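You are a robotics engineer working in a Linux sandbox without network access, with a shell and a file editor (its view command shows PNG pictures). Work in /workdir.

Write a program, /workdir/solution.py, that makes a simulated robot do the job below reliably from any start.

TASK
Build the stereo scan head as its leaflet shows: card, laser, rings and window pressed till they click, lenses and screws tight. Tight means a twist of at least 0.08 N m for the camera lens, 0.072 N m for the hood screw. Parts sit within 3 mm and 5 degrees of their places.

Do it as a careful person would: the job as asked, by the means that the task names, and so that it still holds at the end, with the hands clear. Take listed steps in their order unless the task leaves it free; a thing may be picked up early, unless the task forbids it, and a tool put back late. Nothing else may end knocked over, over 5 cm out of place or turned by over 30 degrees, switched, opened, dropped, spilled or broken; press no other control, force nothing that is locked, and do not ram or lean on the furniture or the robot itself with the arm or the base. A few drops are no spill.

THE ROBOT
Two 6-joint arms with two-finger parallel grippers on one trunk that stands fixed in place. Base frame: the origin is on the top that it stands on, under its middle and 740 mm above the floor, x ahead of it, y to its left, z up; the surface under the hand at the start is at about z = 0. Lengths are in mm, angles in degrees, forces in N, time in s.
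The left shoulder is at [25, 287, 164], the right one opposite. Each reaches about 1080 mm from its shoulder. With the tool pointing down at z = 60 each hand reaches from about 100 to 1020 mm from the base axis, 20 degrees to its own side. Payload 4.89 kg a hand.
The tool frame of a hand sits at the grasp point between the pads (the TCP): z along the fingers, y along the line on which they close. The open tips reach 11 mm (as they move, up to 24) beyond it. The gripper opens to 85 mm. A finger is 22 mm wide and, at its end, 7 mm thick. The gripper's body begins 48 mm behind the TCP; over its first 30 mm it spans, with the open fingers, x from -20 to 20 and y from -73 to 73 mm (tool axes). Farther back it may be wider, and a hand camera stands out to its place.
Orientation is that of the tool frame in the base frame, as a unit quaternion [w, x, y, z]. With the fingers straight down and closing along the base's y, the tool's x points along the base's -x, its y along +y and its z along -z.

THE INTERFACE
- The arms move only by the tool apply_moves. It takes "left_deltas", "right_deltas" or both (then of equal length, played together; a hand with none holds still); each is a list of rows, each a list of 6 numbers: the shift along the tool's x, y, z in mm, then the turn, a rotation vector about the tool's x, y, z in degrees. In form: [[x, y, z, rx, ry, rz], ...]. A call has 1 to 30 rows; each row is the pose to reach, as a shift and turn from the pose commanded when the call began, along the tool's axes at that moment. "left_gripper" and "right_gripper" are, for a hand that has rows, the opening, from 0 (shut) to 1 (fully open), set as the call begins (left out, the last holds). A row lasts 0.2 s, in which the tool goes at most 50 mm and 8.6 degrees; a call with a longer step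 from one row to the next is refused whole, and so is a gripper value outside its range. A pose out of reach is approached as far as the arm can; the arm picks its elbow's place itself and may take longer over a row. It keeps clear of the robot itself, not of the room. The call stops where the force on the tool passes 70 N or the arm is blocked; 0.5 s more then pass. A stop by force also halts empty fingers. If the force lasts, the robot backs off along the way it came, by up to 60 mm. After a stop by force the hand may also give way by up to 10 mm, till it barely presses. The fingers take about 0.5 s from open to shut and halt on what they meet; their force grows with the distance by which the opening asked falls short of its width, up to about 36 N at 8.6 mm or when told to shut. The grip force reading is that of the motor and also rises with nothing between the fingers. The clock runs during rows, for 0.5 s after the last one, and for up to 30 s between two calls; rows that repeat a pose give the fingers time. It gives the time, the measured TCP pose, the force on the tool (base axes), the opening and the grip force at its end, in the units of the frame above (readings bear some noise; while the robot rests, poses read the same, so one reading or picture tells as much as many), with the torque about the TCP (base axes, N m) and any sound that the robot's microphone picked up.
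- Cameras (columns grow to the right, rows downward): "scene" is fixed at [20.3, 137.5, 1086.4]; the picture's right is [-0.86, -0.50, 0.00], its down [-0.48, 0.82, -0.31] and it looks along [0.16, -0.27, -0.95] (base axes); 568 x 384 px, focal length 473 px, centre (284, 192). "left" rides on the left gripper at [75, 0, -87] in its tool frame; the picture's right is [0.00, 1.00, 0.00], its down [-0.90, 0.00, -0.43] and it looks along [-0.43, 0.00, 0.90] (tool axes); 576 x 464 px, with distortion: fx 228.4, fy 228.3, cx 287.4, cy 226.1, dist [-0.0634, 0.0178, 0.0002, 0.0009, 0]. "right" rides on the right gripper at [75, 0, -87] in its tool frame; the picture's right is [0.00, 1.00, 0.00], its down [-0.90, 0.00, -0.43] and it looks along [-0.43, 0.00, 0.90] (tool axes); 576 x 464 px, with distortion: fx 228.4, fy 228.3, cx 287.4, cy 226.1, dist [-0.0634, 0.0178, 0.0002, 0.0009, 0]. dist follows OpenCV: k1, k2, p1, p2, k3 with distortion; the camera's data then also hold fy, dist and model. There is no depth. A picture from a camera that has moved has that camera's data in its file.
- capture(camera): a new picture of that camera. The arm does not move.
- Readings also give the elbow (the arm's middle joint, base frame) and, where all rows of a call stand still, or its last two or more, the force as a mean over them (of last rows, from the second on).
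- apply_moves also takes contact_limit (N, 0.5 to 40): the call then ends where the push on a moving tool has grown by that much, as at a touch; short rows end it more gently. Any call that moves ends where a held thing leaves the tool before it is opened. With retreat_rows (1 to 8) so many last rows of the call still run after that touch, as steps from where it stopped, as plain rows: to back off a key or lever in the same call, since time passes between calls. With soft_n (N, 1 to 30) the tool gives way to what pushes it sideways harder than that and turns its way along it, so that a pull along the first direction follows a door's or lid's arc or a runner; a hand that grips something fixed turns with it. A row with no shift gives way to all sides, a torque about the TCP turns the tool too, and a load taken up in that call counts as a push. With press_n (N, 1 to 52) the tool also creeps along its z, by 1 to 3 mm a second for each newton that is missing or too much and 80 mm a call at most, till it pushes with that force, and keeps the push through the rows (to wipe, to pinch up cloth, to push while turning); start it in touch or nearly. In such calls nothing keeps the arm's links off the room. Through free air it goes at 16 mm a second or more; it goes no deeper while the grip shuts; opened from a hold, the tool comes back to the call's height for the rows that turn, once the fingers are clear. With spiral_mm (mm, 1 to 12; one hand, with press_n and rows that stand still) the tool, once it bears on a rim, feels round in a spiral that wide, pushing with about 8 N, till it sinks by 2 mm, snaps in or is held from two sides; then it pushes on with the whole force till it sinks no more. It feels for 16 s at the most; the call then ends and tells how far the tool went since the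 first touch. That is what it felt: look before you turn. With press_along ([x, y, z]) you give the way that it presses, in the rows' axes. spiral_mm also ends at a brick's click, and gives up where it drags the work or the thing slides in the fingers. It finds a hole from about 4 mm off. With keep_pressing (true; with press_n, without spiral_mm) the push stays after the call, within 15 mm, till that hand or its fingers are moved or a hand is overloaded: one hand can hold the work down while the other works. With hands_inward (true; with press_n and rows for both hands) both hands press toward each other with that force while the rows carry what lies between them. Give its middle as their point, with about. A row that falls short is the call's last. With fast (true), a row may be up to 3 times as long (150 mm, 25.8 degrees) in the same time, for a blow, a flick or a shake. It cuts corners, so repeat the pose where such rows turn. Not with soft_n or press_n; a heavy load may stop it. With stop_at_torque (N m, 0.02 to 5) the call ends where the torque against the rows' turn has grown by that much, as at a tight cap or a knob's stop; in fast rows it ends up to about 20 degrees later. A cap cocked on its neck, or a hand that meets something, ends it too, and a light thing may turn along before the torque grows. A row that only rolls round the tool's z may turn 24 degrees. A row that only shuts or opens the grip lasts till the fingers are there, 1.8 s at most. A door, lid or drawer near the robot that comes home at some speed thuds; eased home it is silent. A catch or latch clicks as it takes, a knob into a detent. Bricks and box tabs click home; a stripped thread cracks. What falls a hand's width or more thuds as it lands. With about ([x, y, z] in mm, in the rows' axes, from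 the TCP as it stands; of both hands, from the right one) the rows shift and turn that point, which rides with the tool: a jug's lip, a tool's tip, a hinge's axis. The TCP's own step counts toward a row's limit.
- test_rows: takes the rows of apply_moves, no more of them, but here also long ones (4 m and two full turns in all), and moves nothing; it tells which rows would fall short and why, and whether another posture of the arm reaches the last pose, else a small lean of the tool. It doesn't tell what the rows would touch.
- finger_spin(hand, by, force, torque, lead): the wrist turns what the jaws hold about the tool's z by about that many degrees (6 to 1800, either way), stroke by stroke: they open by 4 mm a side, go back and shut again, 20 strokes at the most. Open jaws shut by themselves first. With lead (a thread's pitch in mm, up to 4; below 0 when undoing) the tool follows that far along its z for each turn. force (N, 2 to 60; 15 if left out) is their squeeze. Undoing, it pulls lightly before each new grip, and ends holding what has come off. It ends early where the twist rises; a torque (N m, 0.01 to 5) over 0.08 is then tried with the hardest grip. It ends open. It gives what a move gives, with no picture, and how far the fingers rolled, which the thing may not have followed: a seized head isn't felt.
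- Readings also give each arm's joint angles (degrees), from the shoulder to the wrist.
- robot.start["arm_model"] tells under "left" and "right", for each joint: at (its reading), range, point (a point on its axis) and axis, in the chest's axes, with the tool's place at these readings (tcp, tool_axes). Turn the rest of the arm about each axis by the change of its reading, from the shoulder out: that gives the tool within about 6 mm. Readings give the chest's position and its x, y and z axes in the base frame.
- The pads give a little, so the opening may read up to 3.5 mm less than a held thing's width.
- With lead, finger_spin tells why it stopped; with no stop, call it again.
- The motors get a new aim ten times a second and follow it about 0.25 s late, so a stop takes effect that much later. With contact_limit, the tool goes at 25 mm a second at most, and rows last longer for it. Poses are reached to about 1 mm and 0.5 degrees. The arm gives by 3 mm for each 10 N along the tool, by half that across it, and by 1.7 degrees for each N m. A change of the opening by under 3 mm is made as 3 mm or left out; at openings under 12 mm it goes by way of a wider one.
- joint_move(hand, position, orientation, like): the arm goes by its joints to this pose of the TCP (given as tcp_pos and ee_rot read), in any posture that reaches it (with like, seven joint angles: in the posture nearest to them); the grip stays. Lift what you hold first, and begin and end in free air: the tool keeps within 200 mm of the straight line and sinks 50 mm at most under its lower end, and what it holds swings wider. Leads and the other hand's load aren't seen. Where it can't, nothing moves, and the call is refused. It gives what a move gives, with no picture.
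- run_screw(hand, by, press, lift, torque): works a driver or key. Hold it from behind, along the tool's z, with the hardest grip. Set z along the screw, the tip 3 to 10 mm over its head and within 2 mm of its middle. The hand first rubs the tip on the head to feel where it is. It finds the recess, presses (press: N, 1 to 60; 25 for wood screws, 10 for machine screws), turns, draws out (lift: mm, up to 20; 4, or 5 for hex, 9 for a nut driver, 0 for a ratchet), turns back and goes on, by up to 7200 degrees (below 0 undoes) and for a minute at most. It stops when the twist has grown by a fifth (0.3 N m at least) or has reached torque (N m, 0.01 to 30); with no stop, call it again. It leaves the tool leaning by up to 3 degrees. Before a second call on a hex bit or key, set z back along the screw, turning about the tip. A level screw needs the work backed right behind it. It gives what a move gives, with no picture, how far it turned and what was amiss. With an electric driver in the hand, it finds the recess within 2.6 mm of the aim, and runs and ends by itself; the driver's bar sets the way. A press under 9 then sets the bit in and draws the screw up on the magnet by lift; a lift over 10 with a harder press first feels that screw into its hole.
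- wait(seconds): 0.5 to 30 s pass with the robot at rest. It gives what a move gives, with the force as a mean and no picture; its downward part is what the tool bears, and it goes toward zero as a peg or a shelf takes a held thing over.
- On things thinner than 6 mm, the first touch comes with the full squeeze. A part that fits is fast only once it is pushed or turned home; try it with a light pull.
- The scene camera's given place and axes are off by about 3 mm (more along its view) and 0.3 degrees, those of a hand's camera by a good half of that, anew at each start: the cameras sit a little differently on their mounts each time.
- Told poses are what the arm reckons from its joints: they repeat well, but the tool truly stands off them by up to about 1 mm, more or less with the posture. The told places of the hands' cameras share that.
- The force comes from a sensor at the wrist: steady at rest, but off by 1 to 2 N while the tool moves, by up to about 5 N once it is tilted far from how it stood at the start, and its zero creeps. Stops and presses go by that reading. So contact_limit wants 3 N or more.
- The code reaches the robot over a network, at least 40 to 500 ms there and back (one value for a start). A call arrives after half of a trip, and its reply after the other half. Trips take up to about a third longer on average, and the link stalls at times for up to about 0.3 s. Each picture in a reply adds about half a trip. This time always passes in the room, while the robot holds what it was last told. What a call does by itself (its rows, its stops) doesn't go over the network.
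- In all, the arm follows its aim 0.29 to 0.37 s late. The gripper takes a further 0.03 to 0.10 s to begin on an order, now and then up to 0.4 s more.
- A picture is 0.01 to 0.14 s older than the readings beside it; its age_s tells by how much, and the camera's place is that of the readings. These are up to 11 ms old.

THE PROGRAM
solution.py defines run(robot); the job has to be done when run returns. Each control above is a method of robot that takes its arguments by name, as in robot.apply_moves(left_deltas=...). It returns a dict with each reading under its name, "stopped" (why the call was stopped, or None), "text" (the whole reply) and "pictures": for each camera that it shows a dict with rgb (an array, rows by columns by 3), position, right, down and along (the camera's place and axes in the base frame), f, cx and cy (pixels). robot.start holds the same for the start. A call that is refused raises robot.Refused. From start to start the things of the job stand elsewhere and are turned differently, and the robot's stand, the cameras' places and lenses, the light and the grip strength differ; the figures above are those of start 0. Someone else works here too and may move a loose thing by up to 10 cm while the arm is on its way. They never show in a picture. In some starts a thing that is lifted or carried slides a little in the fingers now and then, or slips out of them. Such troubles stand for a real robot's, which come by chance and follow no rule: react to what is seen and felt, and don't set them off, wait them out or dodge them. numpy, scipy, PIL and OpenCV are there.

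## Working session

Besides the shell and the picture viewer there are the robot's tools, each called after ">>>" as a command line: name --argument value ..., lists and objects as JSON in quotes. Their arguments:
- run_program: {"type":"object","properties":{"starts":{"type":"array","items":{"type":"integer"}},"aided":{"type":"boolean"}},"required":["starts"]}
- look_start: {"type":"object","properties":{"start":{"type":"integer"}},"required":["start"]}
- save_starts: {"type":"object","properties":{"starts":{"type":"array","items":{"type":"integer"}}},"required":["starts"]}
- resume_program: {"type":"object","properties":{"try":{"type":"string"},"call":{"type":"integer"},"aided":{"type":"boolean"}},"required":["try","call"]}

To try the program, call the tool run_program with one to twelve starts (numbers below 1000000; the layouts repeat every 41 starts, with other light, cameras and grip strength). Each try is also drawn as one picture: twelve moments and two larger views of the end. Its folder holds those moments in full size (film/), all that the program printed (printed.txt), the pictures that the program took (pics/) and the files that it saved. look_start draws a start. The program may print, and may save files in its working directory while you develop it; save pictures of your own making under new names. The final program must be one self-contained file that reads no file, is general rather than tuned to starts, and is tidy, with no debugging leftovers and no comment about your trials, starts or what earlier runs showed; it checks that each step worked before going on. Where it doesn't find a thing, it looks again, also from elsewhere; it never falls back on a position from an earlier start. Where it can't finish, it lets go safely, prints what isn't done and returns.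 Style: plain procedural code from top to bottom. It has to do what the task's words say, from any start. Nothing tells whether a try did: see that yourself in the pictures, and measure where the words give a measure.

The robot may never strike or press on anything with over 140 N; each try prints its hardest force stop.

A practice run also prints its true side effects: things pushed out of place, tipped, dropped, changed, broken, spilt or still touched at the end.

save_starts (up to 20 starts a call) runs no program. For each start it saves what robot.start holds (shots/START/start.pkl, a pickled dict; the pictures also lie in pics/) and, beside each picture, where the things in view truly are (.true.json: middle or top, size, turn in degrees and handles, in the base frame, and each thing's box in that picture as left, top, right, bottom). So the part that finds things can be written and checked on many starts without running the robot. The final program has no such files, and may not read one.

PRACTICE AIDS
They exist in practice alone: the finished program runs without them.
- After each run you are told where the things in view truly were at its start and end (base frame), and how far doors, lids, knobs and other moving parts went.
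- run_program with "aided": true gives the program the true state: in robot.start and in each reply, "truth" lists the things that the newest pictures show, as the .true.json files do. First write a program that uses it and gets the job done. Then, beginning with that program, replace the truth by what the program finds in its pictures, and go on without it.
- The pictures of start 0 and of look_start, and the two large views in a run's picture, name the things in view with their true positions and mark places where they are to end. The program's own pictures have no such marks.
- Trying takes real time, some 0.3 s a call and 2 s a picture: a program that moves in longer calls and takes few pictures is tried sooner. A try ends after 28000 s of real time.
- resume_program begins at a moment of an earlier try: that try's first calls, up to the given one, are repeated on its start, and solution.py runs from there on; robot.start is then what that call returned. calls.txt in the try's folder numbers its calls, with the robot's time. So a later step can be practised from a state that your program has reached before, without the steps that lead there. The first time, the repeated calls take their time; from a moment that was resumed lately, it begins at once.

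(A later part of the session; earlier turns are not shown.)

```bash
cd /workdir && cat src/a0_note.py src/a_geometry.py src/b_parts.py
```

```text
def note(*a): pass
import itertools

import cv2
import numpy as np
from scipy import ndimage
from scipy.spatial.transform import Rotation

HANDS = ("left", "right")
OTHER = {"left": "right", "right": "left"}
UP = np.array([0.0, 0.0, 1.0])


class Trouble(Exception):
    """A step did not work out."""


# ---------------------------------------------------------------- frames (4 x 4, mm and degrees)

def frame(position=(0, 0, 0), axes=np.eye(3)):
    result = np.eye(4)
    result[:3, :3] = axes
    result[:3, 3] = position
    return result


def shift(x=0.0, y=0.0, z=0.0):
    return frame((x, y, z))


def turn(x=0.0, y=0.0, z=0.0):
    return frame(axes=cv2.Rodrigues(np.radians([x, y, z]))[0])


def twist(six):
    return shift(*six[:3]) @ turn(*six[3:])


def untwist(pose):
    return np.r_[pose[:3, 3], Rotation.from_matrix(pose[:3, :3]).as_rotvec(degrees=True)]


def inverse(pose):
    return frame(-pose[:3, :3].T @ pose[:3, 3], pose[:3, :3].T)


def carry(pose, points):
    return np.asarray(points, float) @ pose[:3, :3].T + pose[:3, 3]


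def unit(vector):
    return vector / np.maximum(np.linalg.norm(vector, axis=-1, keepdims=True), 1e-9)


def heading(vector):
    return np.degrees(np.arctan2(vector[1], vector[0]))


def angle_between(a, b):
    return np.degrees(np.arccos(np.clip(unit(a) @ unit(b), -1, 1)))


def fingers_down(position, yaw):
    """Tool pose that points straight down; the hand camera looks along the heading yaw."""
    return shift(*position) @ turn(z=yaw) @ turn(y=180)


# ---------------------------------------------------------------- shapes

def block(length, width, z0, z1, colour=None, x=0.0, y=0.0, corner=0.5, edged=True):
    """A box standing on the part's x-y plane; edged tells whether its edges show clearly."""
    return {"middle": np.array([x, y, (z0 + z1) / 2]), "half": np.array([length, width, z1 - z0]) / 2,
            "corner": corner, "round": False, "colour": colour, "edged": edged}


def drum(diameter, z0, z1, colour=None, x=0.0, y=0.0, edged=True):
    return dict(block(diameter, diameter, z0, z1, colour, x, y, diameter / 2, edged), round=True)


def distance_to(solid, points):
    """Distance of points (in the solid's part frame) from the solid; below zero inside it."""
    offset = np.abs(points - solid["middle"])
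    if solid["round"]:
        offset = np.stack([np.hypot(offset[..., 0], offset[..., 1]), offset[..., 2]], -1) - solid["half"][1:]
    else:
        offset = offset - solid["half"]
    return np.linalg.norm(np.maximum(offset, 0), axis=-1) + np.minimum(offset.max(-1), 0)


def ray_span(solid, eye, points, shrink=0.15):
    """Where the rays from eye (0) through points (1) enter and leave the solid."""
    start, way, half = eye - solid["middle"], points - eye, solid["half"] - shrink
    way = np.where(np.abs(way) < 1e-9, 1e-9, way)
    a, b = (-half - start) / way, (half - start) / way
    enter, leave = np.minimum(a, b).max(1), np.maximum(a, b).min(1)
    if solid["round"]:
        square = (way[:, :2] ** 2).sum(1)
        nearest = -(way[:, :2] @ start[:2]) / square
        depth = nearest ** 2 - (start[:2] @ start[:2] - half[0] ** 2) / square
        root = np.sqrt(np.maximum(depth, 0))
        enter, leave = np.maximum(enter, nearest - root), np.minimum(leave, nearest + root)
    return enter, leave


def perimeter(solid, spacing):
    """Points round the solid's cross-section, with their outward normals."""
    corner = solid["corner"]
    core = solid["half"][:2] - corner
    count = max(int(np.ceil(corner * np.pi / 2 / spacing)), 3) if solid["round"] else 0
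    points, normals = [], []
    for quarter, signs in enumerate([(1, 1), (-1, 1), (-1, -1), (1, -1)]):
        for angle in (quarter + (np.arange(count) + 0.5) / max(count, 1)) * np.pi / 2:
            normals.append([np.cos(angle), np.sin(angle)])
            points.append(corner * np.array(normals[-1]))
        if not solid["round"]:
            normal = np.round([np.cos((quarter + 1) * np.pi / 2), np.sin((quarter + 1) * np.pi / 2)])
            first = core * signs + corner * normal
            last = 2 * (first @ normal) * normal - first
            steps = max(int(np.linalg.norm(last - first) / spacing), 1)
            for share in (np.arange(steps) + 1) / (steps + 1):
                normals.append(normal)
                points.append(first + share * (last - first))
    return np.array(points) + solid["middle"][:2], np.array(normals)


def outline(solid, eye, spacing):
    """Points on the solid's contour as seen from eye, with tangents and outward normals."""
    z0, z1 = solid["middle"][2] - solid["half"][2], solid["middle"][2] + solid["half"][2]
    flat, side = perimeter(solid, spacing)
    side = np.c_[side, np.zeros(len(side))]
    facing = ((eye[:2] - flat) * side[:, :2]).sum(1) > 0
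    points, tangents, normals = [], [], []
    for z, cap in ((z0, -UP), (z1, UP)):
        on = facing != ((eye[2] - z) * cap[2] > 0)
        points.append(np.c_[flat[on], np.full(on.sum(), z)])
        tangents.append(np.cross(UP, side[on]))
        normals.append(side[on] + cap)
    core = solid["half"][:2] - solid["corner"]
    pivots = solid["middle"][:2] + core * np.array([(1, 1), (-1, 1), (-1, -1), (1, -1)])
    ways = pivots - eye[:2]
    reach = np.linalg.norm(ways, axis=1)
    if facing.any() and reach.min() > solid["corner"]:
        ahead = unit(solid["middle"][:2] - eye[:2])
        angles = np.arctan2(ahead[0] * ways[:, 1] - ahead[1] * ways[:, 0], ways @ ahead)
        steps = max(int((z1 - z0) / spacing), 1)
        heights = z0 + (z1 - z0) * (np.arange(steps) + 1) / (steps + 1)
        for sign in (1, -1):
            graze = sign * angles + np.arcsin(solid["corner"] / reach)
            angle = np.arctan2(ahead[1], ahead[0]) + sign * (graze.max() + np.pi / 2)
            normal = np.array([np.cos(angle), np.sin(angle), 0])
            foot = pivots[graze.argmax()] + solid["corner"] * normal[:2]
            points.append(np.c_[np.tile(foot, (steps, 1)), heights])
            tangents.append(np.tile(UP, (steps, 1)))
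            normals.append(np.tile(normal, (steps, 1)))
    return np.vstack(points), np.vstack(tangents), np.vstack(normals)


def rim(solid, eye, spacing):
    """The edge of the solid's top face (a pocket's mouth, a print), where eye is above it."""
    z = solid["middle"][2] + solid["half"][2]
    flat, side = perimeter(solid, spacing)
    points, side = np.c_[flat, np.full(len(flat), z)], np.c_[side, np.zeros(len(side))]
    on = unit(eye - points)[:, 2] > 0.25
    return points[on], np.cross(UP, side[on]), side[on]


# ---------------------------------------------------------------- the gripper

def tip_reach(opening):
    """How far the finger tips stand beyond the TCP at this opening."""
    return np.sqrt(57.5 ** 2 - (opening / 2 - 5.7) ** 2) - 33.0


def gripper_solids(opening):
    tip, half = tip_reach(opening), opening / 2
    solids = [block(40, 80, -80, -46)]
    for side in (1, -1):
        solids += [block(22, 8, tip - 38, tip, y=side * (half + 4)),
                   block(22, 14, tip - 38, tip - 5, y=side * (half + 7)),
                   block(36, 34 + 0.3 * half, -80, tip - 40, y=side * (0.85 * half + 14))]
    return solids


def gripper_balls(opening):
    """The hand as balls (x, y, z, radius) in its tool frame."""
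    tip, half = tip_reach(opening), opening / 2
    knuckle = np.array([58.0, -62 - 0.27 * opening])
    joint = np.array([half + 20, tip - 48])
    balls = [(0, 0, -150, 40), (0, 0, -122, 40), (0, 0, -72, 26), (0, 24, -82, 24), (0, -24, -82, 24),
             (80, 0, -99, 21), (55, 0, -112, 12), (-45, 0, -112, 21), (-45, 0, -94, 21)]
    for side in (1, -1):
        for x in (-7.5, 0, 7.5):
            balls.append((x, side * (half + 3.7), tip - 3.7, 3.7))
        for x, back in itertools.product((-4.5, 4.5), (12, 22, 32)):
            balls.append((x, side * (half + 7.2), tip - back, 7.2))
        for x in (-8, 8):
            balls += [(x, side * (half + 8), tip - 47, 11), (x, side * (half / 2 + 10), tip / 2 - 58, 11)]
        for share in (0, 0.5, 1):
            y, z = joint + share * (knuckle - joint)
            balls.append((0, side * y, z, 12))
    return np.array(balls, float)


# ---------------------------------------------------------------- the things of the job
# A part's frame has its origin under its middle, and z up as it sits in the finished head.

DECK, LEDGE, HOOD_TOP, BOSS_TOP = 14.0, 6.0, 43.3, 49.2
ROOF = LEDGE + HOOD_TOP
CAMERA_X, SCREW_X, SINK_AT, LASER_AT, SLOT_Y = 68.0, 104.0, (-22.0, -8.0), (20.0, -4.0), 19.3


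def lying(height, middle, tilt=90.0, spin=0.0):
    return shift(z=height) @ turn(y=tilt) @ turn(z=spin) @ shift(z=-middle)


def toppled(height):
    return shift(z=height) @ turn(x=180)


# solids: the body; marks: holes and prints on top faces; rests: the ways it may lie on the bench, the
# usual one first; key: a colour blob that gives it away (colour, height, radius), or a pair of such
# blobs (and their distance); count: how many the job has.
MODELS = {
    "chassis": {
        "solids": [block(234, 58, 0, LEDGE, "grey", corner=5), block(224, 50, LEDGE, DECK, "grey", edged=False),
                   *[drum(10.5, DECK, 46, "yellow", side * SCREW_X) for side in (1, -1)]],
        "marks": [*[block(29.8, 29.8, 0, DECK, "shade", side * CAMERA_X) for side in (1, -1)],
                  block(25.8, 25.8, 0, DECK, "shade", *SINK_AT), drum(20.8, 0, DECK, "shade", *LASER_AT),
                  block(80.8, 2.3, 0, DECK, "shade", 0, SLOT_Y),
                  *[drum(5, 0, 46, "shade", side * SCREW_X) for side in (1, -1)]],
        "rests": [shift()], "key": ("yellow", 34, 5, 2 * SCREW_X), "body": "grey", "count": 1, "views": (6,)},
    "hood": {
        "solids": [block(234, 58, 0, HOOD_TOP, "light", corner=2),
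                   drum(19.5, HOOD_TOP, BOSS_TOP, None, *LASER_AT, edged=False),
                   *[drum(35, HOOD_TOP, BOSS_TOP, None, side * CAMERA_X, edged=False) for side in (1, -1)]],
        "marks": [*[block(1.9, 24, 0, HOOD_TOP, "shade", -34 + 4.8 * i, -8, 0.1) for i in range(6)],
                  *[drum(5.4, 0, HOOD_TOP, "shade", side * SCREW_X) for side in (1, -1)],
                  *[drum(29.2, 0, BOSS_TOP, "hole", side * CAMERA_X) for side in (1, -1)],
                  drum(14.6, 0, BOSS_TOP, "hole", *LASER_AT)],
        "rests": [shift()], "key": ("hole", 46, 11, 2 * CAMERA_X), "body": None, "count": 1, "views": (6,)},
    "holder": {
        "solids": [block(110, 90, 0, 16, "slate", corner=7)],
        "marks": [drum(5.4, 0, 16, "shade", side * 28, 22.4) for side in (1, -1)],
        "rests": [shift()], "key": ("slate", 14, 36), "body": "slate", "count": 1, "period": 180},
    "card": {
        "solids": [block(79.5, 1.6, 0, 37.4, "green", corner=0.1), block(25.8, 4, 12.5, 34.5, "metal", 0, -2.8),
                   *[block(13, 1.4, 15.5, 26.5, "shade", side * 28, -1.5, 0.1) for side in (1, -1)]],
        "rests": [shift(z=4), lying(0.8, 18.7, spin=-90), lying(2.8, 18.7, spin=90)],
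        "key": ("green", 26, 18), "body": None, "count": 1, "sunk": 13, "sure": 0.45, "views": (6, 170)},
    "sink": {
        "solids": [block(25, 25, 0, 34.2, "copper", corner=0.2)],
        "rests": [shift(), lying(12.5, 17), lying(12.5, 17, spin=90), toppled(34.2)],
        "key": ("copper", 14, 12), "body": "copper", "count": 1, "period": 180},
    "laser": {
        "solids": [drum(19.8, 0, 22, "blue"), drum(20.2, 22, 30, "yellow"), drum(19.8, 30, 38, "blue"),
                   drum(12.2, 38, 41.8, None, edged=False)],
        "rests": [lying(10, 19), shift(), toppled(41.8)], "key": ("blue", 10, 13), "body": "blue", "count": 1, "period": 0},
    "module": {
        "solids": [block(28.6, 28.6, 0, 30.5, "red", corner=2), drum(25.3, 30.5, 35.5, "metal")],
        "rests": [shift(), lying(14.3, 15), toppled(35.5)], "key": ("red", 14, 14), "body": "red", "count": 2, "period": 90},
    "screw": {
        "solids": [drum(5, 0, 22, "steel"), drum(9, 22, 26, "steel")],
        "rests": [lying(3.6, 15, 83), toppled(26)], "key": ("steel", 3.5, 6), "body": "steel", "count": 2, "period": 0},
    "lens": {
        "solids": [drum(16, 0, 5.5, "metal", edged=False), drum(23.5, 5.5, 21.4, "dark"),
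                   drum(25.4, 21.4, 23.6, "metal", edged=False), drum(27.2, 23.6, 41, "dark")],
        "rests": [lying(13.2, 23, 87), shift(), toppled(41)], "key": ("dark", 13, 13), "body": "dark", "count": 2, "period": 0},
    "ring": {
        "solids": [drum(52, 0, 11.8, "dark")],
        "marks": [drum(35.5, 0, 11.8, "open")],
        "rests": [shift(), toppled(11.8)], "key": ("dark", 8, 26), "body": "dark", "count": 2, "period": 0},
    "window": {
        "solids": [drum(26, 0, 15.4, "blue")],
        "marks": [drum(18, 0, 15.4, "shade")],
        "rests": [shift(), lying(13, 7.7), toppled(15.4)], "key": ("blue", 9, 12), "body": "blue", "count": 1, "period": 0},
    "driver": {
        "solids": [drum(5.5, 0, 105, edged=False), drum(25, 105, 128, "copper"), drum(31, 128, 188, "dark"),
                   drum(31, 188, 200, "copper")],
        "rests": [lying(14.5, 155, 86)], "key": ("copper", 14, 10, 78), "body": "dark", "count": 1},
}


def middle_of(model):
    """The middle of the thing's main body, on its own z axis."""
    return UP * np.average([solid["middle"][2] for solid in model["solids"]],
                           weights=[solid["half"].prod() for solid in model["solids"]])


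def balls_of(model):
    """A carried thing as balls (x, y, z, radius) in its own frame."""
    balls = []
    for solid in model["solids"]:
        radius = min(solid["half"].min(), 8.0) if not solid["round"] else min(solid["half"].min(), 14.0)
        room = solid["half"] - radius
        spots = [np.linspace(-r, r, int(np.ceil(2 * r / max(2 * radius, 14))) + 1) for r in room]
        for spot in itertools.product(*spots):
            across = np.hypot(spot[0], spot[1])
            scale = min(1.0, room[0] / across) if solid["round"] and across else 1.0
            balls.append([*(solid["middle"] + np.array(spot) * (scale, scale, 1)), radius])
    return np.array(balls)
```

```bash
cd /workdir && cat src/c_vision.py src/d_motion.py
```

```text
# ---------------------------------------------------------------- pictures and model fitting

# How the layers of a picture (red, green, blue, coolness) change from the background to each colour.
DARKER, COOLER = (-0.33, -0.34, -0.33, 0), (0, 0, 0, 3.0)
TINTS = {"dark": DARKER, "shade": DARKER, "hole": DARKER, "metal": np.negative(DARKER), "open": np.negative(DARKER),
         "steel": COOLER, "light": COOLER, "slate": COOLER, "grey": (-1.3, -0.34, 0.65, 0), "red": (1.0, -1.0, 0.0, 0), "copper": (0.8, 0, -0.8, 0),
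         "blue": (-1.0, 0.0, 1.0, 0), "green": (-0.6, 1.0, -0.4, 0), "yellow": (0.5, 0.5, -1.0, 0)}
mount = {hand: np.eye(4) for hand in HANDS}


def develop(picture, hand, tool, opening):
    """A hand camera's picture, scaled so that the bright bench is neutral and about 1."""
    axes = np.array([picture["right"], picture["down"], picture["along"]], float).T
    shot = {"hand": hand, "tool": tool, "opening": opening, "rgb": picture["rgb"].astype(np.float32),
            "told": frame(picture["position"], Rotation.from_matrix(axes).as_matrix()),
            "focal": np.array([picture["f"], picture.get("fy", picture["f"])]),
            "centre": np.array([picture["cx"], picture["cy"]]), "dist": np.array(picture.get("dist", np.zeros(5)))}
    ground = np.mgrid[0:560:10, -460:300:10, 0:1].reshape(3, -1).T
    pixels = project(shot, ground[in_view(shot, ground)])
    tones = sample(shot["rgb"], pixels[None])[0] if len(pixels) > 150 else shot["rgb"][:250:4, ::4].reshape(-1, 3)
    white = np.median(tones[tones.sum(1) >= np.percentile(tones.sum(1), 60)], axis=0)
    shot["rgb"] = cv2.GaussianBlur(shot["rgb"] / np.maximum(white, 20), (0, 0), 0.6)
    return shot


def layers(shot):
    """Red, green, blue and coolness; the last is blueness whatever the brightness, so it shows no shadows."""
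    if "layers" not in shot:
        rgb = shot["rgb"]
        shot["layers"] = np.dstack([rgb, (rgb[..., 2] - rgb[..., :2].mean(2)) / (rgb.mean(2) + 0.1)])
    return shot["layers"]


def camera(shot):
    return shot["told"] @ mount[shot["hand"]]


def project(shot, points, eye=None):
    """Pixels of base-frame points; those behind the camera or far off its view land outside."""
    local = carry(inverse(camera(shot) if eye is None else eye), points)
    x, y = np.moveaxis(local[..., :2] / np.maximum(local[..., 2:], 1e-3), -1, 0)
    k1, k2, p1, p2, k3 = shot["dist"]
    square = np.minimum(x * x + y * y, 4.0)
    radial = 1 + square * (k1 + square * (k2 + square * k3))
    bent = np.stack([x * radial + 2 * p1 * x * y + p2 * (square + 2 * x * x),
                     y * radial + p1 * (square + 2 * y * y) + 2 * p2 * x * y], -1)
    return np.clip(bent * shot["focal"] + shot["centre"], -1e4, 1e4)


def sample(image, pixels):
    pixels = pixels.astype(np.float32)
    return cv2.remap(image, pixels[..., 0], pixels[..., 1], cv2.INTER_LINEAR, borderMode=cv2.BORDER_REPLICATE)


def in_view(shot, points, screens=(), border=4):
    """Which points are in the picture and not behind the gripper or one of the screens."""
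    pixels = project(shot, points)
    height, width = shot["rgb"].shape[:2]
    seen = (pixels > border).all(1) & (pixels < (width - border, height - border)).all(1)
    eye = camera(shot)[:3, 3]
    for pose, solids in [(shot["tool"], gripper_solids(shot["opening"])), *screens]:
        back = inverse(pose)
        local_eye, local = carry(back, eye), carry(back, points)
        for solid in solids:
            enter, leave = ray_span(solid, local_eye, local, -1.2)
            seen &= ~((enter < leave) & (leave > 0) & (enter < 1.0))
    return seen


def visible_edges(model, pose, shot, screens=(), spacing=2.0):
    """The model's edge points that this picture should show: points, tangents, normals, colours."""
    eye = carry(inverse(pose), camera(shot)[:3, 3])
    found = []
    for kind, solids in ((outline, model["solids"]), (rim, model.get("marks", ()))):
        for solid in solids:
            if not solid["edged"]:
                continue
            points, tangents, normals = kind(solid, eye, spacing)
            keep = np.ones(len(points), bool)
            for other in model["solids"]:
                if other is not solid and len(points):
                    enter, leave = ray_span(other, eye, points, 0.15 if kind is rim else -0.1)
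                    alike = kind is outline and other["colour"] == solid["colour"]
                    keep &= ~((enter < leave) & ((enter < 1) | alike))
            colours = np.tile(TINTS[solid["colour"]], (len(points), 1))
            found.append(np.c_[points, tangents, normals, colours][keep])
    edges = np.vstack(found)
    return edges[in_view(shot, carry(pose, edges[:, :3]), screens)] if len(edges) else edges


def match_edges(shot, pose, edges, reach):
    """For each edge point, the nearby step in its colour: pixel, direction across, strength."""
    at = project(shot, carry(pose, edges[:, :3]))
    along = unit(project(shot, carry(pose, edges[:, :3] + 0.1 * edges[:, 3:6])) - at)
    across = np.c_[-along[:, 1], along[:, 0]]
    outward = project(shot, carry(pose, edges[:, :3] + 0.1 * edges[:, 6:9])) - at
    across *= np.where((across * outward).sum(1) < 0, -1, 1)[:, None]
    steps = np.arange(-reach - 1.5, reach + 1.51, 0.5)
    line = at[:, None] + steps[:, None] * across[:, None]
    colour = sum(sample(layers(shot), line + side * along[:, None]) for side in (-1, 0, 1)) / 3
    level = (colour * edges[:, None, 9:]).sum(2)
    drop, steps = level[:, :-4] - level[:, 4:], steps[2:-2]
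    peak = (drop[:, 1:-1] >= drop[:, :-2]) & (drop[:, 1:-1] >= drop[:, 2:])
    merit = np.where(peak, drop[:, 1:-1], 0) * np.exp(-0.5 * (steps[1:-1] / reach) ** 2)
    best, rows = merit.argmax(1) + 1, np.arange(len(at))
    before, top, after = drop[rows, best - 1], drop[rows, best], drop[rows, best + 1]
    offset = steps[best] + 0.25 * np.clip((after - before) / np.maximum(2 * top - before - after, 1e-6), -1, 1)
    return at + offset[:, None] * across, across, np.where(merit.max(1) > 0, top, 0), offset


def fit(model, pose, shots, slack, pivot=None, reaches=(6, 4, 2.5, 2), screens=(), calibrate=False):
    """Move pose till the model's edges lie on those in the pictures.

    slack: how far it may be off, in the axes of pivot (three shifts, three turns). With
    calibrate the camera's place on its mount is refined too. Returns the pose, the share
    of edge points that were found in place, and how many were in view.
    """
    pivot = shift(*pose[:3, 3]) if pivot is None else pivot
    local, hand = inverse(pivot) @ pose, shots[0]["hand"]
    slack = np.r_[slack, 0.4, [2.0, 2.0, 2.0, 0.25, 0.25, 0.25] if calibrate else np.zeros(6)]
    free = np.flatnonzero(slack)
    change = np.r_[np.zeros(7), untwist(mount[hand])]
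    share = count = 0
    for reach in reaches:
        pose = pivot @ twist(change[:6]) @ local
        matches = []
        for shot in shots:
            edges = visible_edges(model, pose, shot, screens)
            if len(edges):
                matches.append((shot, edges[:, :3], *match_edges(shot, pose, edges, reach)))
        count = sum(len(match[1]) for match in matches)
        if count < 8:
            return pose, 0.0, count
        strength = np.concatenate([match[4] for match in matches])
        trust = np.clip(strength / 0.12 - 0.15, 0, 1)

        def misfit(values):
            moved, parts = pivot @ twist(values[:6]) @ local, []
            for shot, points, pixels, across, _, _ in matches:
                eye = shot["told"] @ twist(values[7:]) if calibrate else None
                parts.append(((project(shot, carry(moved, points), eye) - pixels) * across).sum(1))
            return np.concatenate(parts) + values[6]

        error = misfit(change)
        slopes = np.array([misfit(change + 0.01 * np.eye(13)[i]) - error for i in free]).T / 0.01
        step = np.zeros(len(free))
        for scale in (reach / 2, reach / 3, reach / 5, reach / 5):
            weight = trust / (1 + ((error + slopes @ step) / scale) ** 2) ** 2
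            normal = slopes.T @ (slopes * weight[:, None]) + np.diag(slack[free] ** -2.0)
            step = -np.linalg.solve(normal, slopes.T @ (weight * error) + change[free] / slack[free] ** 2)
        change[free] += step
        share = float(np.mean(trust * (np.abs(error + slopes @ step) < 1.0)))
        if calibrate:
            mount[hand] = twist(change[7:])
    return pivot @ twist(change[:6]) @ local, share, count


def rays(shot, pixels):
    """Directions (camera axes, z = 1) of these pixels."""
    (fx, fy), (cx, cy) = shot["focal"], shot["centre"]
    matrix = np.array([[fx, 0, cx], [0, fy, cy], [0, 0, 1]])
    flat = cv2.undistortPoints(np.float32(pixels).reshape(-1, 1, 2), matrix, shot["dist"])[:, 0]
    return np.c_[flat, np.ones(len(flat))]


def unhidden(shot):
    """The picture's pixels that neither the hand nor its load covers (1, else 0)."""
    if "unhidden" not in shot:
        height, width = shot["rgb"].shape[:2]
        pixels = np.mgrid[1.5:height:4, 1.5:width:4][::-1].reshape(2, -1).T
        seen = in_view(shot, carry(camera(shot), 400 * rays(shot, pixels)), shot.get("load", ()), border=0)
        seen = cv2.resize(cv2.erode(np.float32(seen.reshape(height // 4, -1)), np.ones((3, 3))), (width, height))
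        seen[340:] = 0
        shot["unhidden"] = cv2.copyMakeBorder(seen[2:-2, 2:-2], 2, 2, 2, 2, cv2.BORDER_CONSTANT)
    return shot["unhidden"]


# ---------------------------------------------------------------- what the program knows

now = {}                                    # the latest readings
heard = []                                  # the sounds so far
aim = {}                                    # the pose last commanded for each tool
held = {hand: None for hand in HANDS}       # the thing in each hand
things = []                                 # kind, pose and state: "loose", "held" (with grasp) or "fitted" (with seat)
bench = {"fixtures": [], "points": None, "clutter": None, "mirages": [], "misses": [], "dropped": set()}
chance = np.random.default_rng(0)


def take_in(reply):
    now.update(reply)
    heard.extend(line for line in reply["text"].splitlines() if line.startswith("heard"))
    return reply


def standing(*but):
    """The things that are on the bench or in the head, but for these."""
    return [thing for thing in things if thing["state"] != "held" and not any(thing is other for other in but)]


def forget(thing):
    things[:] = [other for other in things if other is not thing]
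    for hand in HANDS:
        if held[hand] is thing:
            held[hand] = None


def tool(hand):
    w, x, y, z = now[hand + "_ee_rot"]
    return frame(now[hand + "_tcp_pos"], Rotation.from_quat([x, y, z, w]).as_matrix())


def joints(hand):
    return np.delete(np.array(now[hand + "_joint angles"], float), 2)


def opening(hand):
    return float(now[hand + "_width"])


def pose_of(thing):
    for hand in HANDS:
        if held[hand] is thing:
            return tool(hand) @ thing["grasp"]
    return thing["pose"]


# ---------------------------------------------------------------- the arms
# The left arm is the mirror image of the right one, so the formulas are those of the right.

MIRROR = {"left": np.diag([1.0, -1.0, 1.0, 1.0]), "right": np.eye(4)}
SHOULDER = np.array([60.0, -420.0, 164.0])
UPPER_ARM, FOREARM, SIDESTEP, WRIST, HAND = 425.0, 392.0, 134.0, 100.0, 242.0
JOINT_LOW = np.array([-166, -90, 8, -60, 14, -170])
JOINT_HIGH = np.array([166, 108, 160, 268, 166, 170])
PARKS = np.array([[-30, -15, 85, 70, 90, 0], [-160, -10, 20, 10, 90, 0], [-90, -10, 20, 10, 90, 0]], float)
TALLEST_PART = 48.0
TRUNK = [drum(100, 0, 56), block(180, 56, 56, 112, x=-18), block(44, 44, 112, 1500)]
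WALLS = [block(200, 4000, 0, 2000, x=790), block(4000, 200, 0, 2000, y=850)]    # the bench stands in a corner
PLINTHS = [drum(192, 0, 200, x=60, y=side * 420) for side in (1, -1)]


def solve_arm(hand, pose):
    """Joint angles that put the tool at pose (elbow up), or None."""
    pose = MIRROR[hand] @ pose @ MIRROR[hand]
    across, along = pose[:3, 0], pose[:3, 2]
    wrist = pose[:3, 3] - HAND * along - SHOULDER
    radius = np.hypot(wrist[0], wrist[1])
    if radius < SIDESTEP + 20:
        return None
    pan = np.arctan2(wrist[1], wrist[0]) - np.arcsin(SIDESTEP / radius)
    out, side = np.array([np.cos(pan), np.sin(pan), 0]), np.array([-np.sin(pan), np.cos(pan), 0])
    pitch = np.arctan2(-along @ out, -along[2])
    link = np.cos(pitch) * out - np.sin(pitch) * UP
    ahead, high = (wrist - WRIST * link) @ out, (wrist - WRIST * link)[2]
    bend = (ahead ** 2 + high ** 2 - UPPER_ARM ** 2 - FOREARM ** 2) / (2 * UPPER_ARM * FOREARM)
    if abs(bend) > 1:
        return None
    elbow = np.arccos(bend)
    lift = np.arctan2(ahead, high) - np.arctan2(FOREARM * np.sin(elbow), UPPER_ARM + FOREARM * bend)
    roll = np.arctan2(across @ np.cross(link, along), -across @ link)
    angles = np.degrees([pan, lift, elbow, lift + elbow - pitch, np.arccos(np.clip(along @ side, -1, 1)), roll])
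    return angles if (angles > JOINT_LOW).all() and (angles < JOINT_HIGH).all() else None


def place_arm(hand, postures):
    """For each row of joint angles: the tool's pose, and the arm's links as balls."""
    pan, lift, elbow, nod, swing, roll = np.radians(np.atleast_2d(postures)).T[..., None]
    out = np.hstack([np.cos(pan), np.sin(pan), 0 * pan])
    side = np.cross(UP, out)
    upper = UPPER_ARM * (np.sin(lift) * out + np.cos(lift) * UP)
    lower = FOREARM * (np.sin(lift + elbow) * out + np.cos(lift + elbow) * UP)
    pitch = lift + elbow - nod
    link = np.cos(pitch) * out - np.sin(pitch) * UP
    along = np.cos(swing) * side - np.sin(swing) * (np.sin(pitch) * out + np.cos(pitch) * UP)
    across = np.sin(roll) * np.cross(link, along) - np.cos(roll) * link
    first = SHOULDER + upper + lower
    last = first + SIDESTEP * side + WRIST * link
    poses = np.tile(np.eye(4), (len(out), 1, 1))
    poses[:, :3] = np.stack([across, np.cross(along, across), along, last + HAND * along], -1)
    balls = [(SHOULDER + 0 * out - down * UP, 72) for down in (0, 60, 120)]
    balls += [(SHOULDER + step * side, 64) for step in (70, 115, 152)]
    balls += [(SHOULDER + 138 * side + share * upper, 54) for share in np.linspace(0.14, 0.86, 7)]
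    balls += [(SHOULDER + step * side + upper, 66) for step in (10, 75, 145)]
    balls += [(SHOULDER + 7 * side + upper + share * lower, 48) for share in np.linspace(0.15, 0.88, 7)]
    balls += [(first + step * side, 46) for step in (-12, 35, 85)]
    balls += [(last + step * link, 46) for step in (-115, -70, -35)]
    balls += [(last + step * along, 44) for step in (-20, 20, 60)]
    centres = np.stack([centre for centre, _ in balls], 1) @ MIRROR[hand][:3, :3]
    return MIRROR[hand] @ poses @ MIRROR[hand], centres, np.array([radius for _, radius in balls], float)


def arm_balls(hand, postures, width, load=None):
    """Centres and radii of the links, the hand and its load, and the number of link balls."""
    poses, centres, radii = place_arm(hand, postures)
    local = gripper_balls(width)
    if load is not None:
        extra = balls_of(MODELS[load["kind"]])
        local = np.vstack([local, np.c_[carry(load["grasp"], extra[:, :3]), extra[:, 3]]])
    riding = np.einsum("nij,kj->nki", poses[:, :3, :3], local[:, :3]) + poses[:, None, :3, 3]
    return np.concatenate([centres, riding], 1), np.r_[radii, local[:, 3]], len(radii)


def gaps(centres, radii, others, other_radii):
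    """Least distance between two sets of balls, for each posture."""
    square = ((centres ** 2).sum(-1)[..., None] + (others ** 2).sum(-1)[..., None, :]
              - 2 * centres @ np.swapaxes(others, -1, -2))
    return (np.sqrt(np.maximum(square, 0)) - radii[:, None] - other_radii).min((-1, -2))


def clearance(hand, postures, width=None, load="held", skip=(), partner="present", floor=0.0):
    """Free space (mm) round the arm in each posture, less the margin that its links need."""
    load = held[hand] if isinstance(load, str) else load
    centres, radii, links = arm_balls(hand, postures, opening(hand) if width is None else width, load)
    padded = radii + np.where(np.arange(len(radii)) < links, 6, np.clip(radii - 8, 0, 4))
    free = [(centres[:, 3:, 2] - padded[3:] - np.where(radii[3:] < 8, floor or -25, floor)).min(1),
            gaps(centres[:, links - 3:], radii[links - 3:], centres[:, :16], radii[:16]) - 12,
            gaps(centres[:, links:], radii[links:], centres[:, 16:links - 6], radii[16:links - 6]) - 8]
    if partner is not None:
        other = OTHER[hand]
        posture = joints(other) if isinstance(partner, str) else partner
        theirs, their_radii, _ = arm_balls(other, posture, opening(other), held[other])
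        free.append(gaps(centres, padded, theirs[0], their_radii) - 12)
    obstacles = [(thing["pose"], MODELS[thing["kind"]]["solids"], 0) for thing in standing(*skip)]
    free += [(distance_to(plinth, centres[:, links - 6:]) - radii[links - 6:]).min(1) for plinth in PLINTHS]
    obstacles += [(np.eye(4), TRUNK + WALLS, 4), *[(pose, solids, 4) for pose, solids in bench["fixtures"]]]
    for pose, solids, margin in obstacles:
        local = carry(inverse(pose), centres[:, 3:])
        free += [(distance_to(solid, local) - padded[3:]).min(1) - margin for solid in solids]
    if bench["clutter"] is not None:
        free.append((clutter_distance(centres[:, 3:]) - padded[3:]).min(1))
    return np.min(free, axis=0)


def room(hand, poses, width, load=None, skip=()):
    """The least clearance of the hand in these poses, the other arm aside; -inf out of reach."""
    postures = [solve_arm(hand, pose) for pose in poses]
    if any(posture is None for posture in postures):
        return -np.inf
    return clearance(hand, np.array(postures), width, load, skip, None).min()


def between(start, end, step=3.0):
    return np.linspace(start, end, int(np.abs(end - start).max() / step) + 2)


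def plan(hand, goal):
    """Postures from the present one to goal that keep clear of everything, or None."""
    start = joints(hand)
    ends = clearance(hand, np.array([start, goal]), floor=TALLEST_PART)

    def passable(a, b):
        path = between(a, b, 1.5)
        far = [np.abs(path - end).max(1) for end in (start, goal)]
        need = np.minimum(14, np.minimum(*[min(free, 14) - 1.5 + 0.7 * f for free, f in zip(ends, far)]))
        return all((clearance(hand, path[i::4], floor=TALLEST_PART) >= need[i::4]).all()
                   for i in (2, 0, 1, 3) if len(path) > i)

    if passable(start, goal):
        return [start, goal]
    trees = [[[start]], [[goal]]]
    poses = place_arm(hand, np.array([start, goal]))[0]
    raised = [solve_arm(hand, shift(z=rise) @ pose) for rise in (50, 110, 200) for pose in poses]
    raised += [np.r_[end[0], PARKS[1, 1:5], end[5]] for end in (start, goal)]
    for attempt in range(260):
        if attempt < len(raised):
            via = raised[attempt]
        else:
            via = start + chance.uniform() * (goal - start)
            via += chance.normal(size=6) * (25, 18, 25, 20, 12, 50) * chance.uniform(0.3, 1.5)
            via = np.clip(via - (0, 8, 8, 16, 0, 0), JOINT_LOW, JOINT_HIGH)
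        if via is None or clearance(hand, via, floor=TALLEST_PART)[0] < 14:
            continue
        reached = []
        for tree in trees:
            nearest = sorted(tree, key=lambda branch: np.abs(branch[-1] - via).sum())[:3]
            branch = next((branch for branch in nearest if passable(branch[-1], via)), None)
            if branch is not None:
                tree.append(branch + [via])
                reached.append(tree[-1])
        if len(reached) == 2:
            route = reached[0] + reached[1][-2::-1]
            for i in range(len(route) - 2, 0, -1):
                if passable(route[i - 1], route[i + 1]):
                    del route[i]
            return route
    return None


# ---------------------------------------------------------------- moving

PLAY = np.array([0.45, 0.45, 0.45, 0.25, 0.25, 0.25])   # how far a tool may rest from its aim


def play(robot, hand, poses, **options):
    """Run the tool through these poses, one row each. Returns the last reply."""
    while poses:
        rows = [untwist(inverse(aim[hand]) @ pose) for pose in poses[:30]]
        wide = [i for i, row in enumerate(rows) if np.linalg.norm(row[3:]) > 150]
        rows = rows[:wide[0]] if wide else rows
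        reply = take_in(robot.apply_moves(**{hand + "_deltas": np.round(rows, 3).tolist()}, **options))
        aim[hand], poses = poses[len(rows) - 1], poses[len(rows):]
        error = untwist(inverse(aim[hand]) @ tool(hand))
        aim[hand] = tool(hand) if reply["stopped"] else aim[hand] @ twist(error - np.clip(error, -PLAY, PLAY))
        check_load(hand)
        if reply["stopped"] or np.linalg.norm(error[:3]) > 15:
            break
    return reply


def check_load(hand):
    """Notice when the thing has slipped out of the fingers."""
    thing = held[hand]
    if thing is not None and opening(hand) < max(0.6 * thing["width"] - 1, 1.0):
        thing.update(pose=pose_of(thing), state="loose", astray=True)
        held[hand] = None
        bench["dropped"].add(thing["kind"])
        raise Trouble(f"the {thing['kind']} slipped out of the {hand} hand")


def straight(start, end, speed):
    """Poses along the straight line from start to end, at speed (mm/s) or a little less."""
    change = untwist(inverse(start) @ end)
    count = int(max(np.linalg.norm(change[:3]) / (0.2 * speed), np.linalg.norm(change[3:]) / 8)) + 1
    return [start @ twist(change * (i + 1) / count) for i in range(count)]


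def glide(robot, hand, goal, speed=120, **options):
    return play(robot, hand, straight(aim[hand], goal, speed), **options)


def arrived(hand, goal):
    error = untwist(inverse(goal) @ tool(hand))
    return np.linalg.norm(error[:3]) < 8 and np.linalg.norm(error[3:]) < 2


def follow(robot, hand, route, last):
    """Go through the postures of a route, easing in and out, and end at the pose last."""
    dense = np.vstack([between(a, b, 0.5) for a, b in zip(route, route[1:])])
    poses = place_arm(hand, dense)[0]
    turned = Rotation.from_matrix(np.swapaxes(poses[:-1, :3, :3], 1, 2) @ poses[1:, :3, :3]).magnitude()
    effort = np.maximum.reduce([np.linalg.norm(np.diff(poses[:, :3, 3], axis=0), axis=1) / 40,
                                np.degrees(turned) / 7.2, np.abs(np.diff(dense, axis=0)).max(1) / 10])
    done = np.r_[0, np.cumsum(effort)]
    pace = np.ones(int(np.ceil(done[-1])) + 2)
    pace[[0, -1]] = 0.4
    marks = np.cumsum(pace)[:-1] / pace.sum() * done[-1]
    stops = np.array([np.interp(marks, done, column) for column in dense.T]).T
    play(robot, hand, [*place_arm(hand, stops)[0], last])


def travel(robot, hand, goal, alone=True):
    """Take the tool to the pose goal by a free way; the other arm steps aside if it must."""
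    posture = solve_arm(hand, goal)
    if posture is None:
        raise Trouble(f"the {hand} hand cannot reach a pose")
    for _ in range(3):
        if alone:
            give_way(robot, OTHER[hand], [posture])
        route = plan(hand, posture)
        if route is None and alone:
            park(robot, OTHER[hand], PARKS[1])
            route = plan(hand, posture)
        if route is None:
            break
        follow(robot, hand, route, goal)
        if arrived(hand, goal):
            return
        aim[hand] = tool(hand)
        glide(robot, hand, shift(z=30) @ aim[hand])
    raise Trouble(f"the {hand} hand finds no free way")


def park(robot, hand, posture=PARKS[0]):
    if np.abs(joints(hand) - posture).max() < 3:
        return
    route = plan(hand, posture)
    if route is None:
        raise Trouble(f"the {hand} hand finds no way aside")
    follow(robot, hand, route, place_arm(hand, posture)[0][0])


def room_left(hand, posture, postures):
    """How far this arm, in posture, stays from the other one in its postures."""
    mine, radii, _ = arm_balls(hand, posture, 85)
    theirs, their_radii, _ = arm_balls(OTHER[hand], np.array(postures), 85)
    return gaps(theirs, their_radii, mine[0], radii).min()


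def give_way(robot, hand, postures):
    """Park this arm if it stands where the other one, in these postures, has to be."""
    way = np.vstack([between(joints(OTHER[hand]), postures[0], 8), postures])
    if room_left(hand, joints(hand), way) < 50:
        room = [min(room_left(hand, posture, way), 50) for posture in PARKS]
        park(robot, hand, PARKS[int(np.argmax(room))])


def set_grip(robot, hand, width):
    """Open or shut the fingers to width (mm) and wait till they are there."""
    return play(robot, hand, [aim[hand]], **{hand + "_gripper": float(np.clip(width / 85, 0, 1))})


def snap(robot, hand):
    """A new picture from this hand's camera, with what it holds and where the arms are."""
    shot = develop(robot.capture(camera=hand)["pictures"][hand], hand, tool(hand), opening(hand))
    shot["load"] = [(pose_of(held[hand]), MODELS[held[hand]["kind"]]["solids"])] if held[hand] else []
    shot["arms"] = [arm_balls(side, joints(side), opening(side))[:2] for side in HANDS]
    return shot
```

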